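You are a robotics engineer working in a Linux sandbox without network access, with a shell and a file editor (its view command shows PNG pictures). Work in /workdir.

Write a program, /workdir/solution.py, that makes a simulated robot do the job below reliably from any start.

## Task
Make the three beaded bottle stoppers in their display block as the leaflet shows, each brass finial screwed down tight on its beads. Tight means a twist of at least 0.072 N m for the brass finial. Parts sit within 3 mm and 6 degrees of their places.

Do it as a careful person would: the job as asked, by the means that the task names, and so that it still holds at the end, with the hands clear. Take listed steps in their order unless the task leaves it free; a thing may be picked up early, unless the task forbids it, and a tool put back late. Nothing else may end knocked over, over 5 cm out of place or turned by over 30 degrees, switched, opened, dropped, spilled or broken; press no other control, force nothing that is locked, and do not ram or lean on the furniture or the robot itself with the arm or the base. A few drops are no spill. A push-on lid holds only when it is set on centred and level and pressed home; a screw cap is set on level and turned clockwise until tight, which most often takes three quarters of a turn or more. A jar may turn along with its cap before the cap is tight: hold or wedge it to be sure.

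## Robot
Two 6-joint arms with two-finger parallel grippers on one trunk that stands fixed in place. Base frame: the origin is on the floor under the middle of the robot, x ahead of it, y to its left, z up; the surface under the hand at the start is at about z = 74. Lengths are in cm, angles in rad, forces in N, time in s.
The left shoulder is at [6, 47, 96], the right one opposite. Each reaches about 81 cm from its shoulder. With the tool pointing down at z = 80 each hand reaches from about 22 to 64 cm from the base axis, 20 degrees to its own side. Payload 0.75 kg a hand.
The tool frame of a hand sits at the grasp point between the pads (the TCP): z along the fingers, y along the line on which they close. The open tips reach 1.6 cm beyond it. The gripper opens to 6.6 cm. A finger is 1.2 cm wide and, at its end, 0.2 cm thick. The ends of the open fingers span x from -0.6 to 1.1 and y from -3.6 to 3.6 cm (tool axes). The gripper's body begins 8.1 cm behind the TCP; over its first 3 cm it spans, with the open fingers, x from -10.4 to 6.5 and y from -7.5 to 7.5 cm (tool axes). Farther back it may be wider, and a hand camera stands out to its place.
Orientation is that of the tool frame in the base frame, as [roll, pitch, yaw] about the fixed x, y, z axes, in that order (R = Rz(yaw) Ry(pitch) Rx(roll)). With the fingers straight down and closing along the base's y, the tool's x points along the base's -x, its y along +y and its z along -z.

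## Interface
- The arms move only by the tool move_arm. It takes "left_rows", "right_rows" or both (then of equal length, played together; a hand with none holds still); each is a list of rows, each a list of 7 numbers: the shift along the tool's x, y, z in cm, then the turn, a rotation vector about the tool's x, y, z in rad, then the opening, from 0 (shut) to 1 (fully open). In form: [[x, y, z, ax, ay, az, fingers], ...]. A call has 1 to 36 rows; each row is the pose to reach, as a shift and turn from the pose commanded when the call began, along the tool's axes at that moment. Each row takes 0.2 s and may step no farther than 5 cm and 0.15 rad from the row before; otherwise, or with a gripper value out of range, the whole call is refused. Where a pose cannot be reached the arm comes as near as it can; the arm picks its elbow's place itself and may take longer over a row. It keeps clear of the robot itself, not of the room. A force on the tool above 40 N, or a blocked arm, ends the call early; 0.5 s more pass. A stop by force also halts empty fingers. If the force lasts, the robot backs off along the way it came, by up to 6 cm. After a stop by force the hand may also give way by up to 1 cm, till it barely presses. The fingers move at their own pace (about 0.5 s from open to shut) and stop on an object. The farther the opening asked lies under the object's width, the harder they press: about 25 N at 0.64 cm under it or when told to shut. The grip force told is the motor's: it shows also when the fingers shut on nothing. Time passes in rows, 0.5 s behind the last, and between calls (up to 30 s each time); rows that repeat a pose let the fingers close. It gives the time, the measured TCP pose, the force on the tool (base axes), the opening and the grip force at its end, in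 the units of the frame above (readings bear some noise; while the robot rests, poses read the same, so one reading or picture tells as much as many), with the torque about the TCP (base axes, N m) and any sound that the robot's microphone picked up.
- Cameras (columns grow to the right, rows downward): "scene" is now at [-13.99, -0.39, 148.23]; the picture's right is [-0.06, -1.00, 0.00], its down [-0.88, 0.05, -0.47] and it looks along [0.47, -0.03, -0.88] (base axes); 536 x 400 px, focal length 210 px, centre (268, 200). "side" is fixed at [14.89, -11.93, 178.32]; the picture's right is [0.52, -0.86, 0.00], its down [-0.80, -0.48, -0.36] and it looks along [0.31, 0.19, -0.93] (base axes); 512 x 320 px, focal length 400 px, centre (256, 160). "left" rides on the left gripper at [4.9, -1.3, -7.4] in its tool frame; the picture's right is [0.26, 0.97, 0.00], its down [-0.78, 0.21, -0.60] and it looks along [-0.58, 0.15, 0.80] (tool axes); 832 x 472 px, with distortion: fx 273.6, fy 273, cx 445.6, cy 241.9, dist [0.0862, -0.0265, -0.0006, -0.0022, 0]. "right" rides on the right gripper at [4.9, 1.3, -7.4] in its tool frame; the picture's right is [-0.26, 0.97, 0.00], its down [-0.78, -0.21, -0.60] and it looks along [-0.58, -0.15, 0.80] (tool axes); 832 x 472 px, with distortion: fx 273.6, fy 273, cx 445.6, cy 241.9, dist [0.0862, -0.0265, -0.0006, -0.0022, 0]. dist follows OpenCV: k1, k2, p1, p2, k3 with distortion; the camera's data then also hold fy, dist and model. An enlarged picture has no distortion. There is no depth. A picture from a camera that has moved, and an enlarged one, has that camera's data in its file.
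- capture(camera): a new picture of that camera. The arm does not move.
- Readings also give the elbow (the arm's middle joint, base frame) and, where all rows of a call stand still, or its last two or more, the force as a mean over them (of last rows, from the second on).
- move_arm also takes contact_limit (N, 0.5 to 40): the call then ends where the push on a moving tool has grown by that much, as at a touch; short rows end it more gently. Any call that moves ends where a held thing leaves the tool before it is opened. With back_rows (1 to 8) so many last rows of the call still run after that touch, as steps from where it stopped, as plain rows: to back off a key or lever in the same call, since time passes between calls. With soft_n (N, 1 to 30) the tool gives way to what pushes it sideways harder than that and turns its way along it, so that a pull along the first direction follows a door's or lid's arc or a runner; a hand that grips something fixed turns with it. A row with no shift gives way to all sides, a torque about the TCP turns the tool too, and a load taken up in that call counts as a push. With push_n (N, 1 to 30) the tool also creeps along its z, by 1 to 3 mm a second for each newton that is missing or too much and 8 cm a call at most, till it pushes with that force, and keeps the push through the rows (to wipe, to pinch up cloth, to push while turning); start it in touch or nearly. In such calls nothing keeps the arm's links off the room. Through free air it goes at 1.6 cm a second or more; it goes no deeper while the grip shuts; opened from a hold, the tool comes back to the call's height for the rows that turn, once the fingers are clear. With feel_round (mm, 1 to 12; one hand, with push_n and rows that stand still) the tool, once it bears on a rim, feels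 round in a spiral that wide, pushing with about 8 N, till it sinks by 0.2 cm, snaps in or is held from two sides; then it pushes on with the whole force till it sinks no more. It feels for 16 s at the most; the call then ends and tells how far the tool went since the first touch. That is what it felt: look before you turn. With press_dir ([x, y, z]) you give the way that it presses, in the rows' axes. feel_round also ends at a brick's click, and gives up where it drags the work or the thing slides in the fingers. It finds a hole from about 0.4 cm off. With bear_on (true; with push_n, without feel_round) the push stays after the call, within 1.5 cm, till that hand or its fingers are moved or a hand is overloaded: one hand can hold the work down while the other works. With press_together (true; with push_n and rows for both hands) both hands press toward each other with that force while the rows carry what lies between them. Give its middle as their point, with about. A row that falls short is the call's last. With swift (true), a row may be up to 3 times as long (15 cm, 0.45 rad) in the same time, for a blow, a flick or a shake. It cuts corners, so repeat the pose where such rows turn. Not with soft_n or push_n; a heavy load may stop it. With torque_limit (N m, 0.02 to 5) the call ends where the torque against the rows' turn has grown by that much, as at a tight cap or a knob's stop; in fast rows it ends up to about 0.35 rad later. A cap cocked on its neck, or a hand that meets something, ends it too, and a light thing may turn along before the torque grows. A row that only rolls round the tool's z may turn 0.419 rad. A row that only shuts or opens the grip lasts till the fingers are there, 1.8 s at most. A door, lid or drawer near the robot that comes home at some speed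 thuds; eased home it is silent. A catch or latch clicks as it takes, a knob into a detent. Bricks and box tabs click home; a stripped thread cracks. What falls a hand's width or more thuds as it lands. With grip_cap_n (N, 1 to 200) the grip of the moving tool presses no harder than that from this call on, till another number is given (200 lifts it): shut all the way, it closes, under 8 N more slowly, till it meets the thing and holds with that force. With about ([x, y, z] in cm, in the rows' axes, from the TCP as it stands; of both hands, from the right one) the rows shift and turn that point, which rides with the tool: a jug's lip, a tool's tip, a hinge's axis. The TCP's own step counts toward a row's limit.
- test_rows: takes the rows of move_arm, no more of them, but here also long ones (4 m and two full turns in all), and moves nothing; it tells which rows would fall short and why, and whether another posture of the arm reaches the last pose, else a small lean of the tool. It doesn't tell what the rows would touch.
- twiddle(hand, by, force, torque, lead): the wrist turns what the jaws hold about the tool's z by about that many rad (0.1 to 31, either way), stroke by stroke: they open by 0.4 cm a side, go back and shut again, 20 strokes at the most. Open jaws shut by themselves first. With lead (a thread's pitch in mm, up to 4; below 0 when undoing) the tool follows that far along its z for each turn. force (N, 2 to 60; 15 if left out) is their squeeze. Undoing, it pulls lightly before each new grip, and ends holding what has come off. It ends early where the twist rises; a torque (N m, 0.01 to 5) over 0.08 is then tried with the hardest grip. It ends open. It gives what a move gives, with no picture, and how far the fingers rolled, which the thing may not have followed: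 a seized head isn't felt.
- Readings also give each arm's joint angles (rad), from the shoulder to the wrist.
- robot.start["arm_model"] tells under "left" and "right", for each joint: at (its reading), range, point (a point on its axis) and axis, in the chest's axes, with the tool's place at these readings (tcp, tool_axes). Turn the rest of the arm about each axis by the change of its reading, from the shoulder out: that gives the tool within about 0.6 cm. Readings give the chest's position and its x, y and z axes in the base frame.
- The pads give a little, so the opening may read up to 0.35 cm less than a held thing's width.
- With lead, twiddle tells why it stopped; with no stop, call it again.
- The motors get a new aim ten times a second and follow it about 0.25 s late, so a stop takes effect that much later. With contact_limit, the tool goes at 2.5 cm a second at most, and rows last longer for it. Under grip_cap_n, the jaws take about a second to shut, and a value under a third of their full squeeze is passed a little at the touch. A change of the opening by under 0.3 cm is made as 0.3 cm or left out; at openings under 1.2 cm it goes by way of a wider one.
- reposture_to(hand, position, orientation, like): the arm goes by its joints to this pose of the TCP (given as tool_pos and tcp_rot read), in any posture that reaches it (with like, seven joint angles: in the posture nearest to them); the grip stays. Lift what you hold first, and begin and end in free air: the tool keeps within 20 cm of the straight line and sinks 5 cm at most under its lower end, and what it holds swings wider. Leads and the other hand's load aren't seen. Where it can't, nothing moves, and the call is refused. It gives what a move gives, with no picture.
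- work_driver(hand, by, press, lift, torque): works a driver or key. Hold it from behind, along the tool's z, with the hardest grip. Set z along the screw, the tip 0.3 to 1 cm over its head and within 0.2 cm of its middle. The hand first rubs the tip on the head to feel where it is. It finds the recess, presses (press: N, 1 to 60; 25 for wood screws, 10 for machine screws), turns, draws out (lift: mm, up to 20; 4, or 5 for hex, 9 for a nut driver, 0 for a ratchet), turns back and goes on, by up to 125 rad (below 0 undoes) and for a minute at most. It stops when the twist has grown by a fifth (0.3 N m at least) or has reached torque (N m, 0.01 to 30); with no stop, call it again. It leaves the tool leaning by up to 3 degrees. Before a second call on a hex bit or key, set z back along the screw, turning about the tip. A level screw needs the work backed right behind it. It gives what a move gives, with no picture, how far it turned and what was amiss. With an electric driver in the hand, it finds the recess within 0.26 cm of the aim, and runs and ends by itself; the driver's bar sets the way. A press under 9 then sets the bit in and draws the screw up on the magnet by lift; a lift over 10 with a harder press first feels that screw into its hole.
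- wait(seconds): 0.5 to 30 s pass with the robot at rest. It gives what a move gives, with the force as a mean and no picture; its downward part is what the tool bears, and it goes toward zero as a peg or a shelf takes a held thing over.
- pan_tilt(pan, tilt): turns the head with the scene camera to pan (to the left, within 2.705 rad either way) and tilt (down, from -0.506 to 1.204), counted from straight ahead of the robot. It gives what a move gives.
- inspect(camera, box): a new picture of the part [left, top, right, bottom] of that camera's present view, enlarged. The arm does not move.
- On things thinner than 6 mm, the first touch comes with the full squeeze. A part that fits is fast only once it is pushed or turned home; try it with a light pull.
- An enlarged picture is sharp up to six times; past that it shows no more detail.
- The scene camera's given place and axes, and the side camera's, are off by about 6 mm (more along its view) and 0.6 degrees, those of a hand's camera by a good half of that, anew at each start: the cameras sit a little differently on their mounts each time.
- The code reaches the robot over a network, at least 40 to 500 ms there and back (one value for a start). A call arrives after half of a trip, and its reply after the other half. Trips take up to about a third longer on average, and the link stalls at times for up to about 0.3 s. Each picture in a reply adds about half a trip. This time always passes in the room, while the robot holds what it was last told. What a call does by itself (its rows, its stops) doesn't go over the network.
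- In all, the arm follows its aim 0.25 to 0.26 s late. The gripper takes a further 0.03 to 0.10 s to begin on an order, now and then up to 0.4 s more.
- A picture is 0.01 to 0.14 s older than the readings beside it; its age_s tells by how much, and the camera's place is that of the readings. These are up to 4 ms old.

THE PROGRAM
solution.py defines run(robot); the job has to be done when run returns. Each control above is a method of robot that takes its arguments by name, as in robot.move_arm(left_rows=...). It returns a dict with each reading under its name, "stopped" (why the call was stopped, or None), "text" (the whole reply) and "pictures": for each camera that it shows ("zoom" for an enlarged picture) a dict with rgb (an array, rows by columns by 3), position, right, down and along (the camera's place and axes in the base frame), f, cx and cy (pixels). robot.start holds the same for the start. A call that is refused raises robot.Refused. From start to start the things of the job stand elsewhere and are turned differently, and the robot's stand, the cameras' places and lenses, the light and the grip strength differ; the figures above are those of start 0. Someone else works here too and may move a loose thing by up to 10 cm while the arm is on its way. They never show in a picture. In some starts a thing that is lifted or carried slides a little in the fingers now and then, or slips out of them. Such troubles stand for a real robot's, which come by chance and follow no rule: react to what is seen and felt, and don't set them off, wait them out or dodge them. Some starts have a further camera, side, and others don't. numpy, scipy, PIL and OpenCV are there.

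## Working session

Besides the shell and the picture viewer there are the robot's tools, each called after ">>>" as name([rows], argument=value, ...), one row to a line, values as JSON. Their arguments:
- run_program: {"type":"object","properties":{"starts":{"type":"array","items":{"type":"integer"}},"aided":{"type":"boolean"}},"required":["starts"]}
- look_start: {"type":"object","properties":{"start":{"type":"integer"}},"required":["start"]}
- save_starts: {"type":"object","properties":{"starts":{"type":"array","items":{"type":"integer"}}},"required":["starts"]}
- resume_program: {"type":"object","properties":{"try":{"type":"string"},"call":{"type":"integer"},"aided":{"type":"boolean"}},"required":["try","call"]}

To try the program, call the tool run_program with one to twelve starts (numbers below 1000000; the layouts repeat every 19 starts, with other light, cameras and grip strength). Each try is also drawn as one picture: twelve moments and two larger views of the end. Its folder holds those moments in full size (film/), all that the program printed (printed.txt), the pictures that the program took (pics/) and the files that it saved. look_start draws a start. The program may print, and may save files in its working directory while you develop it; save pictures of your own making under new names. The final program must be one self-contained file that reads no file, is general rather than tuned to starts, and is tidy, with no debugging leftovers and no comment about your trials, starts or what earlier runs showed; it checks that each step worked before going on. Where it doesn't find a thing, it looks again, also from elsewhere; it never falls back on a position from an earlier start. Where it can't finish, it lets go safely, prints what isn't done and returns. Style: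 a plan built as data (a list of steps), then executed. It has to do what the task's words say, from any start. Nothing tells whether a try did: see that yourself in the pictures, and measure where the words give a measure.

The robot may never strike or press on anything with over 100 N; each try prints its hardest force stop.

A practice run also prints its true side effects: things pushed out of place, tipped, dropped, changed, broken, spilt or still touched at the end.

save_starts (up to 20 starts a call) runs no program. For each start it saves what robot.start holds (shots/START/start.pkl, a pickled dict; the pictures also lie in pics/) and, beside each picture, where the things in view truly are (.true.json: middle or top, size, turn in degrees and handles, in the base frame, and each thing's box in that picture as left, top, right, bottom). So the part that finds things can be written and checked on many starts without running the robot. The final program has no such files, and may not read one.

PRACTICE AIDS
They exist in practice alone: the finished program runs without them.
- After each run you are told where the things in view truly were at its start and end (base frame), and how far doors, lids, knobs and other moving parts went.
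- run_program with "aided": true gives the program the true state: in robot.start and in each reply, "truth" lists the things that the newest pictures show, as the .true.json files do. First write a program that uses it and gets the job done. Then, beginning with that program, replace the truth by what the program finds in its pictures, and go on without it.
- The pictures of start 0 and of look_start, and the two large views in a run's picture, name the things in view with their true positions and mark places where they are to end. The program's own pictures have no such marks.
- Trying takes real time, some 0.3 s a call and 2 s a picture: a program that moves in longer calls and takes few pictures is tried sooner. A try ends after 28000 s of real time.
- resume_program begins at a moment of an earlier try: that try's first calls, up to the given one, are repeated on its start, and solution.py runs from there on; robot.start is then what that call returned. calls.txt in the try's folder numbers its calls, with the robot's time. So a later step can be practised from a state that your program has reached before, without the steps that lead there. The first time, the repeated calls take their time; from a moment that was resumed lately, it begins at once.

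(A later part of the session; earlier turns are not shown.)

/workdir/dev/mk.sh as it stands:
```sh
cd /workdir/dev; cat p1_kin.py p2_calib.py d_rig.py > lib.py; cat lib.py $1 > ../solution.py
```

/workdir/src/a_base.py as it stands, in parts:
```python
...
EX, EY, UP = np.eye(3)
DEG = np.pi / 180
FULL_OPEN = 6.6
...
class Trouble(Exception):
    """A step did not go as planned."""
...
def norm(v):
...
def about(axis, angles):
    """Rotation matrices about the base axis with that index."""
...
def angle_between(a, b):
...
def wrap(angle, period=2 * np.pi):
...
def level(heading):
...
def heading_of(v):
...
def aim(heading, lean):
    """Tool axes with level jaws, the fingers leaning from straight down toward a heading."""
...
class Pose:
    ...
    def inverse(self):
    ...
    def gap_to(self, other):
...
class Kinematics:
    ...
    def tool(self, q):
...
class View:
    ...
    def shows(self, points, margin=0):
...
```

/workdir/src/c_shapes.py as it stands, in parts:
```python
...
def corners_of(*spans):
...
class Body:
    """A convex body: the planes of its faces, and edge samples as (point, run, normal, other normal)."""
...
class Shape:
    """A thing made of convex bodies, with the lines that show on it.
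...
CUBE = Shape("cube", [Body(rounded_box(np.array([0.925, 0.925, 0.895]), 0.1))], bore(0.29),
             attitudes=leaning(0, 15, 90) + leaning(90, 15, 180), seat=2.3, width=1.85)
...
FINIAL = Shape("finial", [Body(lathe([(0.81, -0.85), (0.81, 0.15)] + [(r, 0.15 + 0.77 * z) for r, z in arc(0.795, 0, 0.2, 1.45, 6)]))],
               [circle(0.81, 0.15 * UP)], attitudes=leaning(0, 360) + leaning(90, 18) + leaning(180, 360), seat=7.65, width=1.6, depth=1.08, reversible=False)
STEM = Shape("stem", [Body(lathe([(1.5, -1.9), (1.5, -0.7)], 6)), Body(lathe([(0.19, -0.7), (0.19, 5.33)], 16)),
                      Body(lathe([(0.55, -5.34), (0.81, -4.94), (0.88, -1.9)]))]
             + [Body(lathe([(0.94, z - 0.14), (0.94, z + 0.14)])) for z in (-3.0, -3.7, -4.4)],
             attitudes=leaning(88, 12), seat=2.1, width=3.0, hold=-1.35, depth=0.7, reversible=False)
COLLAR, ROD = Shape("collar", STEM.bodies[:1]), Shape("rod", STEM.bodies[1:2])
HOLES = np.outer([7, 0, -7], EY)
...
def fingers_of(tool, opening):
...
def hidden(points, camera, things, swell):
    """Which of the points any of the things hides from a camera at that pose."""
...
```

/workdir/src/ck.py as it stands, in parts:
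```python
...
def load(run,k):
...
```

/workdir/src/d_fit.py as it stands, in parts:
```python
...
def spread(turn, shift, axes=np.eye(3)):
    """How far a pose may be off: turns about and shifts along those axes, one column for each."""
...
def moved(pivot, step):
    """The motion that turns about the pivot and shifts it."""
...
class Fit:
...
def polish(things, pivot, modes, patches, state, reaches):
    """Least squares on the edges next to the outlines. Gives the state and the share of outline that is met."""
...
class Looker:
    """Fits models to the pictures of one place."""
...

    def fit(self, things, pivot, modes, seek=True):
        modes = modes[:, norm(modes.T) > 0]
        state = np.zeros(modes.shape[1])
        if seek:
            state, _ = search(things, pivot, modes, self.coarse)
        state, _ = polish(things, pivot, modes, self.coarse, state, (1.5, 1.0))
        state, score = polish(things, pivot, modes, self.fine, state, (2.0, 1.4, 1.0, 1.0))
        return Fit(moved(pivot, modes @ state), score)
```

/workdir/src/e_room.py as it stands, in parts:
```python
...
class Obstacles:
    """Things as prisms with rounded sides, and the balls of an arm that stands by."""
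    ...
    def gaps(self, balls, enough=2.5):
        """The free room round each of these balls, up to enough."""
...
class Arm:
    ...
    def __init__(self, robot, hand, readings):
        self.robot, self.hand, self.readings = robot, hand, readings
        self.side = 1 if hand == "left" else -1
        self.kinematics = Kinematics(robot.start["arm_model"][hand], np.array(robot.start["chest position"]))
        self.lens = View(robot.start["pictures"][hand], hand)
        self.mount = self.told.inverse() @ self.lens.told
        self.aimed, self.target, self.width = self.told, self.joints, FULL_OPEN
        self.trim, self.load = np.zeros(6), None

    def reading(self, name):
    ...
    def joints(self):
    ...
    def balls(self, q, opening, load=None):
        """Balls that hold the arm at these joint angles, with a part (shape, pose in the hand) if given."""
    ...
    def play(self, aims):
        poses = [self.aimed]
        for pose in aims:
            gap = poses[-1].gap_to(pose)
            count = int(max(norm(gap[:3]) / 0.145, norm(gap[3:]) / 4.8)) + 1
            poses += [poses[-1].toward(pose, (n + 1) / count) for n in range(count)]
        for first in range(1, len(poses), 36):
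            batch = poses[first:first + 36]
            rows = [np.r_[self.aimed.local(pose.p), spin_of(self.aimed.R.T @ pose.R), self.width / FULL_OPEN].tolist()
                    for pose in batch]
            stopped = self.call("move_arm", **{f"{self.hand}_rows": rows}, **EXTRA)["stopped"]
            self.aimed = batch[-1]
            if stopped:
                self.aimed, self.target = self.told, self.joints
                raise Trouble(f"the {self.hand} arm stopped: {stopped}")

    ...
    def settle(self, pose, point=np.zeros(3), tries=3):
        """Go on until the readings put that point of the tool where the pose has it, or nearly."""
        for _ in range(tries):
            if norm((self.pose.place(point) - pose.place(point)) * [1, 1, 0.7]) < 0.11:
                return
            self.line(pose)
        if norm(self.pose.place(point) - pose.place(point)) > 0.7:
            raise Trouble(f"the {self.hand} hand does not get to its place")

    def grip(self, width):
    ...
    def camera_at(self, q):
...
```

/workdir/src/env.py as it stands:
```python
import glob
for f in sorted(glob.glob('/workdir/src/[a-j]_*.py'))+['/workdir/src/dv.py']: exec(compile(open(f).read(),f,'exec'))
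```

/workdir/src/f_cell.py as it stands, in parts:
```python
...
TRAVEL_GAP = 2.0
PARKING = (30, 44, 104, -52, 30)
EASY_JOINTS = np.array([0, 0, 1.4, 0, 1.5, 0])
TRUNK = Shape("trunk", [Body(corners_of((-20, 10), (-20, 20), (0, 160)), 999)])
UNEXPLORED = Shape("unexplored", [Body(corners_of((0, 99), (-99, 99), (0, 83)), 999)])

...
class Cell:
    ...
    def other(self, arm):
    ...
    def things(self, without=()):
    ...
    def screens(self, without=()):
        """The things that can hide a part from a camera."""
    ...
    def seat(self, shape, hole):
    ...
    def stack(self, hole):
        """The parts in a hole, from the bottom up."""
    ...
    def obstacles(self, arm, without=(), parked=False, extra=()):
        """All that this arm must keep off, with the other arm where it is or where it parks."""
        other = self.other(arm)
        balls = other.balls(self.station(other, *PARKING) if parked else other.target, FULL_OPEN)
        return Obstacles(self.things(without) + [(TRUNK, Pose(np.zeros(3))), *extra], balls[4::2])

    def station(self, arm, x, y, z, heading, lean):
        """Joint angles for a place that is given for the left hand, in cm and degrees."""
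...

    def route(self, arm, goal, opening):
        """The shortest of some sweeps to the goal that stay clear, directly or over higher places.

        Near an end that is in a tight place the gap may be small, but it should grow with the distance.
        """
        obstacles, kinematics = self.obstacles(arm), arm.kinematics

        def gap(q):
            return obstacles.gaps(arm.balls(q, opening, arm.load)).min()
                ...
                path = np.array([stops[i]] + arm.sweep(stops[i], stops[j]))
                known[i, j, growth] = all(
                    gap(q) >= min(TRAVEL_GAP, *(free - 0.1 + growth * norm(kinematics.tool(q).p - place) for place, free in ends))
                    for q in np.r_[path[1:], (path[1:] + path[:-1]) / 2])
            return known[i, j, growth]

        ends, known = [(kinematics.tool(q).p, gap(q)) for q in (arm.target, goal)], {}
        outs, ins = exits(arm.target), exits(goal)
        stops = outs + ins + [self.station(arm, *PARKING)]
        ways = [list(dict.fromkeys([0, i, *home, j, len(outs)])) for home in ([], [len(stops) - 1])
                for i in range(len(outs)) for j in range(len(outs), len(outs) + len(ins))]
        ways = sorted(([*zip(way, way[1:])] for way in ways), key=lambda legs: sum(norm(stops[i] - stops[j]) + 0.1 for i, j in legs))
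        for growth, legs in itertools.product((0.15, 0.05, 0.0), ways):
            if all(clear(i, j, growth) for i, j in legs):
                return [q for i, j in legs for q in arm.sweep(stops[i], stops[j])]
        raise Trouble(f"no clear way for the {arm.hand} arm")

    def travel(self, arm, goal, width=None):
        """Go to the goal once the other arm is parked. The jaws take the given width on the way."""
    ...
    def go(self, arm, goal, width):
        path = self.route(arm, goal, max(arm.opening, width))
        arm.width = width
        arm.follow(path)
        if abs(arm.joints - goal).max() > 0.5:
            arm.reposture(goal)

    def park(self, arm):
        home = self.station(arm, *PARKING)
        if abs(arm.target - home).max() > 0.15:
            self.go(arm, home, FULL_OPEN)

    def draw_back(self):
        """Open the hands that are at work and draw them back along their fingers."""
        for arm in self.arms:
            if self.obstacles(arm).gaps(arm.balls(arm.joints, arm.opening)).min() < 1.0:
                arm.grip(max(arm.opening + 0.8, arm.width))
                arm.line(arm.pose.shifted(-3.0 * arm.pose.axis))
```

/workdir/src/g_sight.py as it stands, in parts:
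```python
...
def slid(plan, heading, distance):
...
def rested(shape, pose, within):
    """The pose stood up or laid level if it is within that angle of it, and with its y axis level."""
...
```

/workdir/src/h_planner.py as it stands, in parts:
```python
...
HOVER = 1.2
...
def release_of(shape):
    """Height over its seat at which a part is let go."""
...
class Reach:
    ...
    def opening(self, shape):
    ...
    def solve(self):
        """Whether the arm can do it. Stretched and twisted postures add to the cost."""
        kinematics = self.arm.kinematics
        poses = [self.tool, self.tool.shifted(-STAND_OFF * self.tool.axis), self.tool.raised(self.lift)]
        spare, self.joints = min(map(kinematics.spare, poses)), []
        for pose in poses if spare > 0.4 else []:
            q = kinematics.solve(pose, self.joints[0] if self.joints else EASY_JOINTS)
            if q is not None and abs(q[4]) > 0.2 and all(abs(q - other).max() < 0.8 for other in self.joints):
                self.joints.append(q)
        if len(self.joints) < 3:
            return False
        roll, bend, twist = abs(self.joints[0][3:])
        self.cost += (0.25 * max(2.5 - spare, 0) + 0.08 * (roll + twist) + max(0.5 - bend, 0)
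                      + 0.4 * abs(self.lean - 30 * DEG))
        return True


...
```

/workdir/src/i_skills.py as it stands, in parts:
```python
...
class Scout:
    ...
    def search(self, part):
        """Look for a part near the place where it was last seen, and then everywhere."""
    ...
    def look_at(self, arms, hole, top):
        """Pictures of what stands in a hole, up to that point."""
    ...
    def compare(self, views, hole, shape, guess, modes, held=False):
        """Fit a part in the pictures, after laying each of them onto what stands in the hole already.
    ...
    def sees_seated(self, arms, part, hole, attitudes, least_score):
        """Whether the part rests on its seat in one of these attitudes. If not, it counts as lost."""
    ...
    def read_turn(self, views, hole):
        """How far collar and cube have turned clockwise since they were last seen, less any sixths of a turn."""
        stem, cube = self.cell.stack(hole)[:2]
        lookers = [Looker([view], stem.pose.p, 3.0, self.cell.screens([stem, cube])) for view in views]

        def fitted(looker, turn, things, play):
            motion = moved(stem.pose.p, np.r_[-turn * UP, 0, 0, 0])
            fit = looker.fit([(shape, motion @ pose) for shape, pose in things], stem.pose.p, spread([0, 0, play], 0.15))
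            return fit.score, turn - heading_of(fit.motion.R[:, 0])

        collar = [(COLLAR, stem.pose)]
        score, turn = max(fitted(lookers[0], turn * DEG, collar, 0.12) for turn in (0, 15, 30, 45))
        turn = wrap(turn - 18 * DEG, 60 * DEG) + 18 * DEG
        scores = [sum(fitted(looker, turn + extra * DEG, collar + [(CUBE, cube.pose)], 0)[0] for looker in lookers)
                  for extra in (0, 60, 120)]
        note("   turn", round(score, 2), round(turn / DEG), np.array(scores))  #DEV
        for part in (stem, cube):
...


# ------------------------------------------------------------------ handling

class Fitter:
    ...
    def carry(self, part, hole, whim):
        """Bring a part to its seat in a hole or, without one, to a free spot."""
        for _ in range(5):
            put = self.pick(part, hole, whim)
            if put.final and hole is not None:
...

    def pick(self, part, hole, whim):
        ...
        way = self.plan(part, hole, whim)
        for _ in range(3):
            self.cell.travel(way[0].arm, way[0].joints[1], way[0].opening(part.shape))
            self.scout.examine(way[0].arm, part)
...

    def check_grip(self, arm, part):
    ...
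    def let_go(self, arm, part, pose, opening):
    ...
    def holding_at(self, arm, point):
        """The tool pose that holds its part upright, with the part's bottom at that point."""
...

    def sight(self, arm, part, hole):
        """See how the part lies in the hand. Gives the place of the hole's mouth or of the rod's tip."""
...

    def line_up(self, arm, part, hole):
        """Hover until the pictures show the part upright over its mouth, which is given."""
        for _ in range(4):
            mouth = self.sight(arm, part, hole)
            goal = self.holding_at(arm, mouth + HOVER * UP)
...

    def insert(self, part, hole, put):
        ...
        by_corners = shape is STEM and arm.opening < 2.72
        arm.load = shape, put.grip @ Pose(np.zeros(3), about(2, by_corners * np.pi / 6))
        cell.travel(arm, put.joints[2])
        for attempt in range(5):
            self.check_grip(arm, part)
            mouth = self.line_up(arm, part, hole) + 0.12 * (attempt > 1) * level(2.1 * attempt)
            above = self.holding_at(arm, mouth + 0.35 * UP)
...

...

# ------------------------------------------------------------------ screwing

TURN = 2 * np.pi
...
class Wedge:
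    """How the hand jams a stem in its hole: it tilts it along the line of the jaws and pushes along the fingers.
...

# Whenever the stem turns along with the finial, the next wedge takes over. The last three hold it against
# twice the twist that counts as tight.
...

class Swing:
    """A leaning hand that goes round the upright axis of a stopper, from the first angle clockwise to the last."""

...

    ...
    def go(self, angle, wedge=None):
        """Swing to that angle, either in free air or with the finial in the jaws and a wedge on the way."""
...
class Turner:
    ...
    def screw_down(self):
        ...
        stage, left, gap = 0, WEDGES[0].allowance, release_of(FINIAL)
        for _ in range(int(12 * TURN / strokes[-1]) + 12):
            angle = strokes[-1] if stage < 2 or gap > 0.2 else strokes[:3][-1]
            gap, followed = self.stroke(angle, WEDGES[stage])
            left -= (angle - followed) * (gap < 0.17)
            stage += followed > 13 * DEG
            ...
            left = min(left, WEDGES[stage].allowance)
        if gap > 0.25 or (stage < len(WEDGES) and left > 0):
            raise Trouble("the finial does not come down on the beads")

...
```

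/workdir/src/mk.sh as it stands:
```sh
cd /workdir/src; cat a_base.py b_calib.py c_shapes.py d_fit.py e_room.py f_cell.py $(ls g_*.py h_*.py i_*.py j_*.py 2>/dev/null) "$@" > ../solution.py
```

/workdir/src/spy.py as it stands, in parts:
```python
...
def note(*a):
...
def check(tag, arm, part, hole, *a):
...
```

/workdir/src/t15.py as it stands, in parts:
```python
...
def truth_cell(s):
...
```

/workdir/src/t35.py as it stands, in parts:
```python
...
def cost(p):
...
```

View /tmp/s.png

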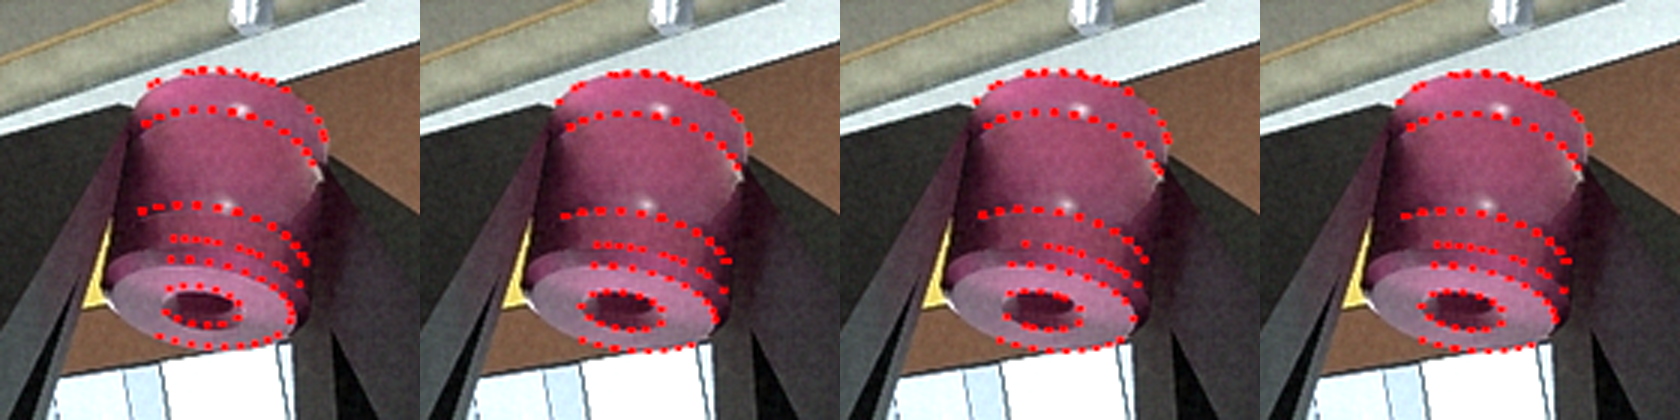

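```bash
cd /workdir/src; cp -r /workdir/src /workdir/src_036; cat > ed.py <<'EOF'
def edit(F):
    class E:
        def __enter__(s): s.t=open('/workdir/src/'+F).read(); return s
        def __exit__(s,k,*a):
            if k is None: open('/workdir/src/'+F,'w').write(s.t)
        def __call__(s,a,b):
            assert s.t.count(a)==1,(s.t.count(a),a); s.t=s.t.replace(a,b)
        def span(s,a,z,b):
            assert s.t.count(a)==1,(s.t.count(a),a); i=s.t.index(a); j=s.t.index(z,i) if z else len(s.t); s.t=s.t[:i]+b+s.t[j:]
    return E()
EOF
cat > /tmp/e2.py <<'EOF'
exec(open('/workdir/src/ed.py').read())
with edit('d_fit.py') as e:
    e.span('    def fit(self, things, pivot, modes, seek=True):',None,'''    def fit(self, things, pivot, modes):
        """The better of the fits next to the given place and next to the result of a search."""
        modes, found = modes[:, norm(modes.T) > 0], []
        for state in (np.zeros(modes.shape[1]), search(things, pivot, modes, self.coarse)[0]):
            state, _ = polish(things, pivot, modes, self.coarse, state, (1.5, 1.0))
            found.append(polish(things, pivot, modes, self.fine, state, (2.0, 1.4, 1.0, 1.0)))
        state, score = max(found, key=lambda one: one[1] - 0.01 * one[0] @ one[0])
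        return Fit(moved(pivot, modes @ state), score)
''')
with edit('e_room.py') as e:
    e('''        self.trim, self.load = np.zeros(6), None
''','''        self.trim, self.load, self.shunned = np.zeros(6), None, []
''')
    e('''        for first in range(1, len(poses), 36):
            batch = poses[first:first + 36]
''','''        for first in range(1, len(poses), 20):
            batch = poses[first:first + 20]
''')
    e('''        if norm(self.pose.place(point) - pose.place(point)) > 0.7:
''','''        if norm(self.pose.place(point) - pose.place(point)) > 0.7:
            self.shunned.append(self.target)
''')
with edit('f_cell.py') as e:
    e('''PARKING = (30, 44, 104, -52, 30)
''','''PARKING = np.array([32, 41, 103])
''')
    e('''TRUNK = Shape("trunk", [Body(corners_of((-20, 10), (-20, 20), (0, 160)), 999)])
''','''TRUNK = Shape("trunk", [Body(corners_of((-20, 2), (-20, 20), (0, 160)), 999)], padding=0)
DECK = Shape("deck", [Body(corners_of((-20, 18.5), (-61, 61), (0, 82.6)), 999)], padding=1.3)
''')
    e('''        balls = other.balls(self.station(other, *PARKING) if parked else other.target, FULL_OPEN)
        return Obstacles(self.things(without) + [(TRUNK, Pose(np.zeros(3))), *extra], balls[4::2])
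''','''        balls = other.balls(self.parking(other) if parked else other.target, FULL_OPEN)
        robot = [(shape, Pose(np.zeros(3))) for shape in (TRUNK, DECK)]
        return Obstacles(self.things(without) + robot + list(extra), balls[4::2])
''')
    e('''    def route(self, arm, goal, opening):''','''    def parking(self, arm):
        """Joint angles at which a hand waits out of the way, with the block in view in front of its fingers."""
        place = PARKING * [1, arm.side, 1]
        line = (self.table if self.block is None else self.block).p + 5 * UP - place
        return arm.solve(Pose(place, aim(heading_of(line), angle_between(line, -UP) - 10 * DEG)), EASY_JOINTS)

    def route(self, arm, goal, opening):''')
    e('[self.station(arm, *PARKING)]','[self.parking(arm)]')
    e('''        home = self.station(arm, *PARKING)
        if abs(arm.target - home).max() > 0.15:''','''        home = self.parking(arm)
        if abs(arm.target - home).max() > 0.1:''')
    e('''        if abs(arm.joints - goal).max() > 0.5:
''','''        if abs(arm.joints - goal).max() > 0.5:
            arm.target = arm.joints
            arm.shunned.append(goal)
''')
with edit('h_planner.py') as e:
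    e('''        """Whether the arm can do it. Stretched and twisted postures add to the cost."""''','''        """Whether the arm can do it. Stretched and twisted postures add to the cost, as do those that have failed."""''')
    e('''                      + 0.4 * abs(self.lean - 30 * DEG))
''','''                      + 0.4 * abs(self.lean - 30 * DEG))
        self.cost += sum(4 * max(1 - abs(q - self.joints).max(1).min() / 0.7, 0) for q in self.arm.shunned)
''')
with edit('i_skills.py') as e:
    e('''        for _ in range(3):
            self.cell.travel(way[0].arm''','''        for _ in range(5):
            self.cell.travel(way[0].arm''')
    e.span('    def sight(self, arm, part, hole):','# ------------------------------------------------------------------ screwing','''    def sight(self, arm, part, hole, grip):
        """See how far the part has left that grip. Gives the place of the hole's mouth or of the rod's tip."""
        shape, held = part.shape, arm.pose @ grip
        views = self.scout.look_at([arm, self.cell.other(arm)], hole, held.place(shape.top * UP))
        play = spread([0.03, 0.08, 0.03], [0.2, 0.12, 0.2], arm.pose.R)
        offset, score, pose = self.scout.compare(views, hole, shape, held, play, held=True)
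        if score < 0.25:
            raise Trouble(f"the {part} does not lie in the hand as it should")
        arm.load = shape, arm.pose.inverse() @ pose
        return offset.place(self.cell.mouth(hole, shape))

    def line_up(self, arm, part, hole, grip):
        """Hover until the pictures show the part upright over its mouth, which is given."""
        for _ in range(5):
            self.check_grip(arm, part)
            mouth = self.sight(arm, part, hole, grip)
            goal = self.holding_at(arm, mouth + HOVER * UP)
            gap = arm.pose.gap_to(goal)
            if norm(gap[:3]) < 0.12 and norm(gap[3:5]) < 0.9:
                return mouth
            arm.line(goal)
        raise Trouble(f"the {part} won't come into line")

    def insert(self, part, hole, put):
        """Lower the part into the hole or onto the rod. Where it misses, lift it and aim again."""
        cell, arm, shape = self.cell, put.arm, part.shape
        by_corners = shape is STEM and arm.opening < 2.72
        grip = put.grip @ Pose(np.zeros(3), about(2, by_corners * np.pi / 6))
        arm.load = shape, grip
        cell.travel(arm, put.joints[2])
        for attempt in range(5):
            mouth = self.line_up(arm, part, hole, grip) + 0.12 * (attempt > 1) * level(2.1 * attempt)
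            above = self.holding_at(arm, mouth + 0.35 * UP)
            arm.line(above, pace=0.5)
            arm.settle(above, arm.load[1].place(shape.bottom * UP))
            check("above", arm, part, hole, arm.pose.gap_to(above)[3:])  #DEV
            if self.start_thread(arm, part, hole, mouth) if shape is FINIAL else self.slide_on(arm, part, hole, mouth):
                axes = rested(shape, arm.pose @ arm.load[1], 0.5).R
                self.let_go(arm, part, Pose(cell.seat(shape, hole), axes), put.opening(shape))
                if not self.scout.sees_seated([arm, cell.other(arm)], part, hole, [axes], 0.25):
                    raise Trouble(f"the {part} is not on its seat")
                return
            arm.line(self.holding_at(arm, mouth + HOVER * UP))
        raise Trouble(f"the {part} won't go down")

    def lower(self, arm, point, pace):
        """Whether the held part's bottom got down to that point."""
        goal = self.holding_at(arm, point)
        arm.line(goal, pace=pace, free=False)
        note("   lowered", arm.pose.p - goal.p, arm.reading("force"))  #DEV
        return arm.pose.p[2] < goal.p[2] + 0.4

    def miss(self, arm, part, hole):
        """How far the held part's bottom is seen from the mouth."""
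        mouth = self.sight(arm, part, hole, arm.load[1])
        check("miss", arm, part, hole, (arm.pose @ arm.load[1]).place(part.shape.bottom * UP) - mouth)  #DEV
        return (arm.pose @ arm.load[1]).place(part.shape.bottom * UP) - mouth

    def slide_on(self, arm, part, hole, mouth):
        """Whether the part found its hole or rod, and went down to where it is let go."""
        shape = part.shape
        if not self.lower(arm, mouth - 0.9 * UP, 0.4):
            return False
        miss = self.miss(arm, part, hole)
        depth = (self.cell.mouth(hole, shape) - self.cell.seat(shape, hole))[2] - shape.bottom - release_of(shape)
        return norm(miss[:2]) < 0.6 and miss[2] < -0.3 and self.lower(arm, mouth - depth * UP, 0.8)

    def start_thread(self, arm, part, hole, mouth):
        """Set the finial on the rod and give it a first turn. From here on, lifting it could pull the stem out."""
        part.last_seen, self.held = mouth, None
        for _ in range(3):
            self.lower(arm, mouth - 0.4 * UP, 0.25)
            miss = self.miss(arm, part, hole) * [1, 1, 0]
            if norm(miss) < 0.2:
                break
            mouth = (arm.pose @ arm.load[1]).place(FINIAL.bottom * UP) * [1, 1, 0] - miss + mouth * UP
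            arm.line(self.holding_at(arm, mouth + 0.35 * UP), pace=0.4, free=False)
        else:
            self.lower(arm, mouth - 0.4 * UP, 0.25)
        turning = Swing(self.cell, arm, arm.kinematics.tool(arm.target), (arm.pose @ arm.load[1]).p, hole)
        turning.go(turning.last, Wedge())
        check("turned", arm, part, hole, turning.last / DEG)  #DEV
        return True


''')
    e.span('# Whenever the stem turns along','class Swing:','''# Whenever the stem turns along with the finial, the next wedge takes over. From the fourth on, they hold it
# against more than the twist that counts as tight.
WEDGES = [Wedge(0, 0.15), Wedge(5 * DEG, 0.3), Wedge(6.5 * DEG, 0.5, 2 * TURN), Wedge(7.5 * DEG, 0.6, 130 * DEG),
          Wedge(8.5 * DEG, 0.6)] + 4 * [Wedge(9 * DEG, 0.65)]


''')
    e('''            left -= (angle - followed) * (gap < 0.17)''','''            left -= (angle - followed) * (gap < 0.2)''')
    e('''        for _ in range(int(12 * TURN / strokes[-1]) + 12):
            angle = strokes[-1] if stage < 2 or gap > 0.2 else strokes[:3][-1]''','''        for _ in range(int(9 * TURN / strokes[-1]) + 25):
            angle = strokes[-1] if stage < 2 or gap > 0.25 else strokes[:3][-1]''')
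    e('''        if gap > 0.25 or (stage < len(WEDGES) and left > 0):''','''        if gap > 0.3 or (stage < len(WEDGES) and left > 0):''')
    e.span('        scores = [sum(fitted(looker, turn + extra','# ------------------------------------------------------------------ handling','''        fits = [[fitted(looker, turn + extra * DEG, [(CUBE, cube.pose)], 0.15) for looker in lookers] for extra in (0, 30, 60)]
        cube_turn = max(fits, key=lambda found: sum(score for score, _ in found))[0][1]
        note("   turn", round(score, 2), round(turn / DEG), round(cube_turn / DEG), np.array(fits)[:, 0, 0])  #DEV
        for part, angle in ((stem, turn), (cube, cube_turn)):
            part.pose = Pose(part.pose.p, about(2, -angle) @ part.pose.R)
        return turn


''')
with edit('f_cell.py') as e:
    e('''                arm.grip(max(arm.opening + 0.8, arm.width))
''','''                arm.load = None
                arm.grip(max(arm.opening + 0.8, arm.width))
''')
EOF
python3 /tmp/e2.py; sed -n '/def read_turn/,/return turn/p' i_skills.py; cat t15.py mock.py
```

```text
    def read_turn(self, views, hole):
        """How far collar and cube have turned clockwise since they were last seen, less any sixths of a turn."""
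        stem, cube = self.cell.stack(hole)[:2]
        lookers = [Looker([view], stem.pose.p, 3.0, self.cell.screens([stem, cube])) for view in views]

        def fitted(looker, turn, things, play):
            motion = moved(stem.pose.p, np.r_[-turn * UP, 0, 0, 0])
            fit = looker.fit([(shape, motion @ pose) for shape, pose in things], stem.pose.p, spread([0, 0, play], 0.15))
            return fit.score, turn - heading_of(fit.motion.R[:, 0])

        collar = [(COLLAR, stem.pose)]
        score, turn = max(fitted(lookers[0], turn * DEG, collar, 0.12) for turn in (0, 15, 30, 45))
        turn = wrap(turn - 18 * DEG, 60 * DEG) + 18 * DEG
        fits = [[fitted(looker, turn + extra * DEG, [(CUBE, cube.pose)], 0.15) for looker in lookers] for extra in (0, 30, 60)]
        cube_turn = max(fits, key=lambda found: sum(score for score, _ in found))[0][1]
        note("   turn", round(score, 2), round(turn / DEG), round(cube_turn / DEG), np.array(fits)[:, 0, 0])  #DEV
        for part, angle in ((stem, turn), (cube, cube_turn)):
            part.pose = Pose(part.pose.p, about(2, -angle) @ part.pose.R)
        return turn
exec(open('/workdir/src/env.py').read())
from mock import Mock
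DESIGN=[['teal cube','white round','pink barrel'],['purple cube','yellow round','teal barrel'],['pink cube','blue round','white barrel']]
def truth_cell(s):
    T=truth(s); b=[t for t in T if 'block' in t['name']][0]; parts=[]
    for t in T:
        S=shape_of(t['name'])
        if S in(BLOCK,BOARD): continue
        P=tpose(t); P=Pose(P.p,about(2,(t['yaw']+90)*DEG)@about(1,t['tilt']*DEG)); parts.append(Part(S,'steel' if S is STEM else t['name'].split()[0],rested(S,P,.15)))
    cell=Cell(Mock(s,globals()),parts); cell.block=Pose(np.array(b['centre'])+2.1*UP); cell.board=Pose(cell.block.p+[-6.5,0,-4.2])
    cell.leaflet=Pose(cell.block.p+[11.3 if s%19!=1 else 10.5,-4,-5.4],about(1,30*DEG)); cell.fixtures=[(REST,p.pose) for p in parts if p.shape is STEM]
    for a in cell.arms: a.reposture(cell.station(a,*PARKING))
    return cell
def show(way): return ' '.join('%s%s(%d,%d)'%(r.arm.hand[0].upper() if i%2==0 else '>','' if i%2==0 or r.final else '@%.0f,%.0f'%tuple(r.part.p[:2]),round(np.degrees(heading_of(r.tool.R[:,1])-np.pi/2)+540)%360-180,round(np.degrees(r.lean))) for i,r in enumerate(way))
if __name__=='__main__':
  ORDER=eval(os.environ.get('ORDER','(1,0,2)'))
  for s in map(int,sys.argv[1:]):
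    cell=truth_cell(s); out=[]; tot=0; t0=time.time(); moves=0
    for h in ORDER:
        for name in ['steel stem']+DESIGN[h]+['brass finial']:
            C=[p for p in cell.parts if str(p)==name and p.hole is None]
            if not C: continue
            R=[(*Planner(cell,p,h).best(),p) for p in C]; c,w,p=min(R,key=lambda r:r[0])
            if w is None: out.append(f'  NONE {name} h{h} {p.pose.p}'); p.pose=Pose(cell.seat(p.shape,h)); p.hole=h; continue
            if c>1.7: out.append(f'  {name} h{h} {p.pose.p[:2].round()} {c:.1f} {show(w)}')
            tot+=c; moves+=len(w)//2; p.pose=w[-1].part.raised(-release_of(p.shape)); p.hole=h
    print(s,cell.block.p[:2],'cost %.1f moves %d time %.0f'%(tot,moves,time.time()-t0)); print('\n'.join(out))
import pickle,numpy as np
from scipy.spatial.transform import Rotation
class Mock:
    """kinematic stand-in"""
    class Refused(Exception): pass
    def __init__(s,n,G):
        s.G=G; s.start=pickle.load(open(f'/workdir/shots/{n%19}/start.pkl','rb')); s.r={k:v for k,v in s.start.items() if k!='pictures'}
        s.K={h:G['Kinematics'](s.start['arm_model'][h],np.array(s.start['chest position'])) for h in ('left','right')}
        s.q={h:s.K[h].joints_of(s.r[h+'_joint angles']) for h in s.K}; s.cmd={h:s.K[h].tool(s.q[h]) for h in s.K}; s.r['clock']=0
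        s.mount={h:s.cmd[h].inverse()@G['View'](s.start['pictures'][h],h).told for h in s.K}; s.calls=0; s.jaw=lambda h,w:w
    def set(s,h,P,near=None):
        q=s.K[h].solve(P,s.q[h] if near is None else near,-.02)
        if q is None: print('MOCK unreachable',h,P.p); return
        if near is None and abs(q-s.q[h]).max()>.6: print('MOCK jump',h,q-s.q[h])
        s.q[h]=q; q=q-s.K[h].lead(q,np.zeros(6)); T=s.K[h].tool(q)
        s.r[h+'_tool_pos']=T.p.tolist(); s.r[h+'_tcp_rot']=Rotation.from_matrix(T.R).as_euler('xyz').tolist(); s.r[h+'_joint angles']=np.insert(q*s.K[h].signs,2,0).tolist()
    def reply(s,**k): s.calls+=1; s.r['clock']+=.3; return dict(s.r,stopped=None,text='',pictures={},**k)
    def reposture_to(s,hand,position,orientation,like):
        P=s.G['Pose'](np.array(position),Rotation.from_euler('xyz',orientation).as_matrix()); s.cmd[hand]=P; s.set(hand,P,s.K[hand].joints_of(like)); return s.reply()
    def move_arm(s,left_rows=None,right_rows=None):
        for h,rows in (('left',left_rows),('right',right_rows)):
            if not rows: continue
            assert len(rows)<=36; last=c=s.cmd[h]
            for r in rows:
                P=c@s.G['Pose'](np.array(r[:3]),s.G['spin'](r[3:6])); g=last.gap_to(P)
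                assert np.linalg.norm(g[:3])<.15 and np.linalg.norm(g[3:])<5 and 0<=r[6]<=1
                s.set(h,P); last=P; s.r[h+'_opening']=s.jaw(h,r[6]*6.6)
            s.cmd[h]=last; s.r['clock']+=.2*len(rows)+.5
        return s.reply()
    def capture(s,camera,key=None):
        C=s.K[camera].tool(s.K[camera].joints_of(s.r[camera+'_joint angles']))@s.mount[camera]
        p=dict(s.start['pictures'][camera],position=C.p,right=C.R[:,0],down=C.R[:,1],along=C.R[:,2])
        return dict(text='',stopped=None,pictures={key or camera:p})
    def inspect(s,camera,box):
        assert 0<=box[0]<box[2]<=832 and 0<=box[1]<box[3]<=472,box
        return s.capture(camera,'zoom')
```

```bash
cd /workdir/src; cat > /tmp/e3.py <<'EOF'
exec(open('/workdir/src/ed.py').read())
with edit('i_skills.py') as e:
    e.span('    def sight(self, arm, part, hole, grip):','    def line_up','''    def sight(self, arm, part, hole):
        """See how the part lies in the hand, where it may have slid. Gives the hole's mouth or the rod's tip."""
        shape, held, sightings = part.shape, arm.pose @ arm.load[1], []
        views = self.scout.look_at([arm, self.cell.other(arm)], hole, held.place(shape.top * UP))
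        for doubt in (1, 3):
            play = doubt * spread([0.03, 0.07, 0.03], [0.2, 0.12, 0.2], arm.pose.R)
            sightings.append(self.scout.compare(views, hole, shape, held, play, held=True))
            if sightings[0][1] > 0.5:
                break
        offset, score, pose = sightings[sightings[-1][1] > sightings[0][1] + 0.08 and -1]
        if score < 0.25:
            raise Trouble(f"the {part} does not lie in the hand as it should")
        arm.load = shape, arm.pose.inverse() @ pose
        return offset.place(self.cell.mouth(hole, shape))

''')
    e('def line_up(self, arm, part, hole, grip):','def line_up(self, arm, part, hole):')
    e('self.sight(arm, part, hole, grip)','self.sight(arm, part, hole)')
    e('self.line_up(arm, part, hole, grip)','self.line_up(arm, part, hole)')
    e('self.sight(arm, part, hole, arm.load[1])','self.sight(arm, part, hole)')
    e('''        grip = put.grip @ Pose(np.zeros(3), about(2, by_corners * np.pi / 6))
        arm.load = shape, grip
''','''        arm.load = shape, put.grip @ Pose(np.zeros(3), about(2, by_corners * np.pi / 6))
''')
    e('''        offset, score, pose = sightings[sightings[-1][1] > sightings[0][1] + 0.08 and -1]
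''','''        offset, score, pose = sightings[-1] if sightings[-1][1] > sightings[0][1] + 0.08 else sightings[0]
''')
    e.span('    def read_turn(self, views, hole):','# ------------------------------------------------------------------ handling','''    def read_turn(self, views, hole):
        """How far the stem has turned clockwise since it was last seen. The cube tells which face of the collar is which."""
        stem, cube = self.cell.stack(hole)[:2]
        looker, turns = Looker(views[:1], stem.pose.p, 3.0, self.cell.screens([stem, cube])), []
        for part, shape, period in ((stem, COLLAR, 60), (cube, CUBE, 90)):
            guesses = [Pose(part.pose.p, about(2, -turn * DEG) @ part.pose.R) for turn in range(0, period, 15)]
            fits = [(looker.fit([(shape, guess)], guess.p, spread([0, 0, 0.12], 0.15)), guess) for guess in guesses]
            fit, guess = max(fits, key=lambda found: found[0].score)
            turns.append(-heading_of((fit.motion @ guess).R[:, 0]) + heading_of(part.pose.R[:, 0]))
            part.pose = Pose(part.pose.p, (fit.motion @ guess).R)
            note("   turn", shape.name, round(fit.score, 2), round(wrap(turns[-1]) / DEG))  #DEV
        choices = wrap(turns[0] - 18 * DEG, 60 * DEG) + np.array([18, 78, 138]) * DEG
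        return min(choices, key=lambda turn: abs(wrap(turn - turns[1], 90 * DEG)) + 0.04 * turn)


''')
with edit('t15.py') as e:
    e('cell.station(a,*PARKING)','cell.parking(a)')
EOF
python3 /tmp/e3.py; cat > t37.py <<'EOF'
__name__='x'; exec(open('/workdir/src/t15.py').read())
for s in (0,1,2,9,12):
    cell=truth_cell(s)
    for a in cell.arms:
        q=cell.parking(a); C=a.camera_at(q); a.lens.pose=C
        P=np.array([cell.block.place(h+z*UP+[0,dy,0]) for h in HOLES for z in (0,6,12) for dy in (-2,2)])
        print(s,a.hand,q,hidden(P,C,fingers_of(a.kinematics.tool(q),6.6),.3).sum(),(~a.lens.shows(P,20)).sum(),cell.obstacles(a).gaps(a.balls(q,6.6),9).min().round(1))
EOF
python3 t37.py; (python3 t15.py 0 1 2 3 4 5 6 7 8 9 > /tmp/a.txt &  python3 t15.py 10 11 12 13 14 15 16 17 18 > /tmp/b.txt; wait); cat /tmp/a.txt /tmp/b.txt | grep -v "^$"
```

```text
0 left [ 0.46 -0.42  2.41 -1.04  1.35  1.92] 0 0 7.6
0 right [-0.46 -0.41  2.4   1.05  1.37 -1.95] 0 0 7.6
1 left [ 0.4  -0.52  2.43 -0.98  1.22  1.74] 0 0 7.6
1 right [-0.49 -0.34  2.39  1.08  1.44 -2.05] 0 0 7.6
2 left [ 0.48 -0.44  2.45 -1.1   1.34  1.95] 0 0 7.6
2 right [-0.45 -0.51  2.47  1.07  1.25 -1.83] 0 0 7.6
9 left [ 0.46 -0.33  2.35 -1.02  1.45  2.02] 0 0 7.6
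9 right [-0.43 -0.39  2.35  0.98  1.38 -1.93] 0 0 7.6
12 left [ 0.27 -0.63  2.44 -0.83  1.03  1.38] 0 0 7.6
12 right [-0.5  -0.29  2.37  1.09  1.5  -2.11] 0 0 7.6
0 [52.  1.] cost 20.9 moves 15 time 48
  steel stem h0 [ 52. -24.] 2.2 R(0,-20) >(30,70)
  pink cube h2 [28. 14.] 4.0 L(40,-15) >(-30,75)
  white barrel h2 [28. 36.] 4.0 L(-45,-15) >(-30,75)
1 [52. 11.] cost 24.7 moves 17 time 57
  steel stem h1 [ 52. -20.] 2.0 R(0,-20) >(45,70)
  yellow round h1 [59. 11.] 5.5 L(-90,30) >(-45,30)
  steel stem h0 [52. -8.] 3.7 R(0,30) >@34,4(-15,30) L(-15,-20) >(-30,70)
  steel stem h2 [ 52. -14.] 3.8 R(0,30) >@34,12(60,30) L(60,-20) >(-15,70)
2 [57. -4.] cost 18.6 moves 17 time 37
  steel stem h0 [ 57. -29.] 3.9 R(0,10) >@38,-22(45,10) R(45,-35) >(15,55)
  steel stem h2 [ 57. -23.] 3.7 R(0,15) >@38,-12(45,15) R(45,-20) >(30,70)
3 [52.  1.] cost 14.1 moves 14 time 38
  steel stem h0 [ 52. -24.] 2.2 R(0,-20) >(30,70)
  NONE pink barrel h0 [59.9  5.6 76.1]
4 [52. -4.] cost 14.9 moves 15 time 33
  steel stem h0 [ 52. -23.] 2.2 R(0,-20) >(30,70)
5 [52.  1.] cost 19.7 moves 15 time 33
  yellow round h1 [60.  7.] 4.6 L(-75,30) >(-45,30)
  steel stem h0 [ 52. -24.] 2.2 R(0,-20) >(30,70)
6 [57. -4.] cost 21.0 moves 16 time 40
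  steel stem h0 [ 57. -29.] 1.9 R(0,-15) >(15,75)
  steel stem h2 [ 57. -23.] 3.7 R(0,15) >@38,-12(45,15) R(45,-20) >(30,70)
  pink cube h2 [59. 36.] 3.1 L(-48,15) >@38,12(-30,15) R(60,30) >(30,30)
  blue round h2 [59. 17.] 3.0 L(-30,15) >@38,12(-45,15) R(60,30) >(30,30)
7 [52.  1.] cost 16.2 moves 15 time 37
  steel stem h0 [ 52. -24.] 2.2 R(0,-20) >(30,70)
8 [52.  1.] cost 15.4 moves 14 time 36
  steel stem h0 [ 52. -24.] 2.2 R(0,-20) >(30,70)
  NONE pink cube h2 [60.3 -7.1 76.1]
9 [47. -4.] cost 14.7 moves 15 time 33
10 [52.  1.] cost 14.6 moves 15 time 34
  steel stem h0 [ 52. -24.] 2.2 R(0,-20) >(30,70)
11 [52.  1.] cost 14.5 moves 15 time 33
  steel stem h0 [ 52. -24.] 2.2 R(0,-20) >(30,70)
12 [52. 21.] cost 23.5 moves 17 time 56
  steel stem h1 [52. -4.] 3.6 R(0,30) >@34,12(60,30) L(60,-30) >(-30,60)
  steel stem h0 [ 52. -10.] 3.7 R(0,30) >@34,12(60,30) L(60,-20) >(-30,70)
  teal cube h0 [28. 29.] 3.8 L(-41,-15) >(-30,75)
  steel stem h2 [52.  2.] 3.8 L(0,40) >@34,26(-45,40) L(-45,-20) >(-15,70)
  NONE pink cube h2 [60.6 17.  76.1]
13 [57. -4.] cost 21.1 moves 18 time 43
  steel stem h0 [ 57. -23.] 3.7 R(0,25) >@38,12(60,25) L(60,-20) >(-45,70)
  pink cube h2 [40. 26.] 3.1 L(-52,10) >@38,12(-30,10) R(60,30) >(45,30)
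  blue round h2 [61. 33.] 3.0 L(-15,15) >@38,12(-45,15) R(60,30) >(30,30)
14 [47. -4.] cost 15.6 moves 16 time 39
  pink cube h2 [36. 34.] 3.2 L(-42,45) >@35,12(-30,45) R(60,25) >(45,25)
15 [57. -4.] cost 23.4 moves 19 time 45
  steel stem h0 [ 57. -29.] 3.9 R(0,20) >@38,-6(75,20) L(75,-20) >(-45,70)
  steel stem h2 [ 57. -23.] 3.7 R(0,15) >@38,-12(45,15) R(45,-25) >(30,65)
  pink cube h2 [39. 18.] 3.1 L(-79,15) >@38,12(-30,15) R(60,30) >(30,30)
  blue round h2 [49. 18.] 3.0 L(-30,15) >@38,12(-45,15) R(60,30) >(30,30)
16 [52.  1.] cost 14.8 moves 15 time 35
  steel stem h0 [ 52. -24.] 2.2 R(0,-20) >(30,70)
17 [52.  1.] cost 18.7 moves 16 time 67
  steel stem h0 [ 52. -24.] 2.2 R(0,-20) >(30,70)
  brass finial h2 [ 46. -40.] 4.2 R(-80,-35) >@34,12(120,50) R(60,30) >(45,30)
18 [52.  1.] cost 15.1 moves 15 time 37
  steel stem h0 [ 52. -24.] 2.2 R(0,-20) >(30,70)
```

```bash
cd /workdir/runs; for d in 036*; do echo $d $(stat -c %y $d/ck/00.pkl | cut -c12-19) $(stat -c %y $d/log.txt | cut -c12-19); done; ls | sed 's/_start.*//' | uniq -c | awk '$1>3'; cd ../src; sh mk.sh spy.py; python3 -m pyflakes ../solution.py 2>/dev/null | head
```

```text
036_start57 13:14:01 13:51:27
036_start58 13:14:09 13:54:08
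036_start59 13:13:58 14:19:06
036_start61 13:13:41 14:00:45
036_start66 13:13:27 13:50:20
036_start69 13:14:04 14:20:59
      6 022
      6 036
```

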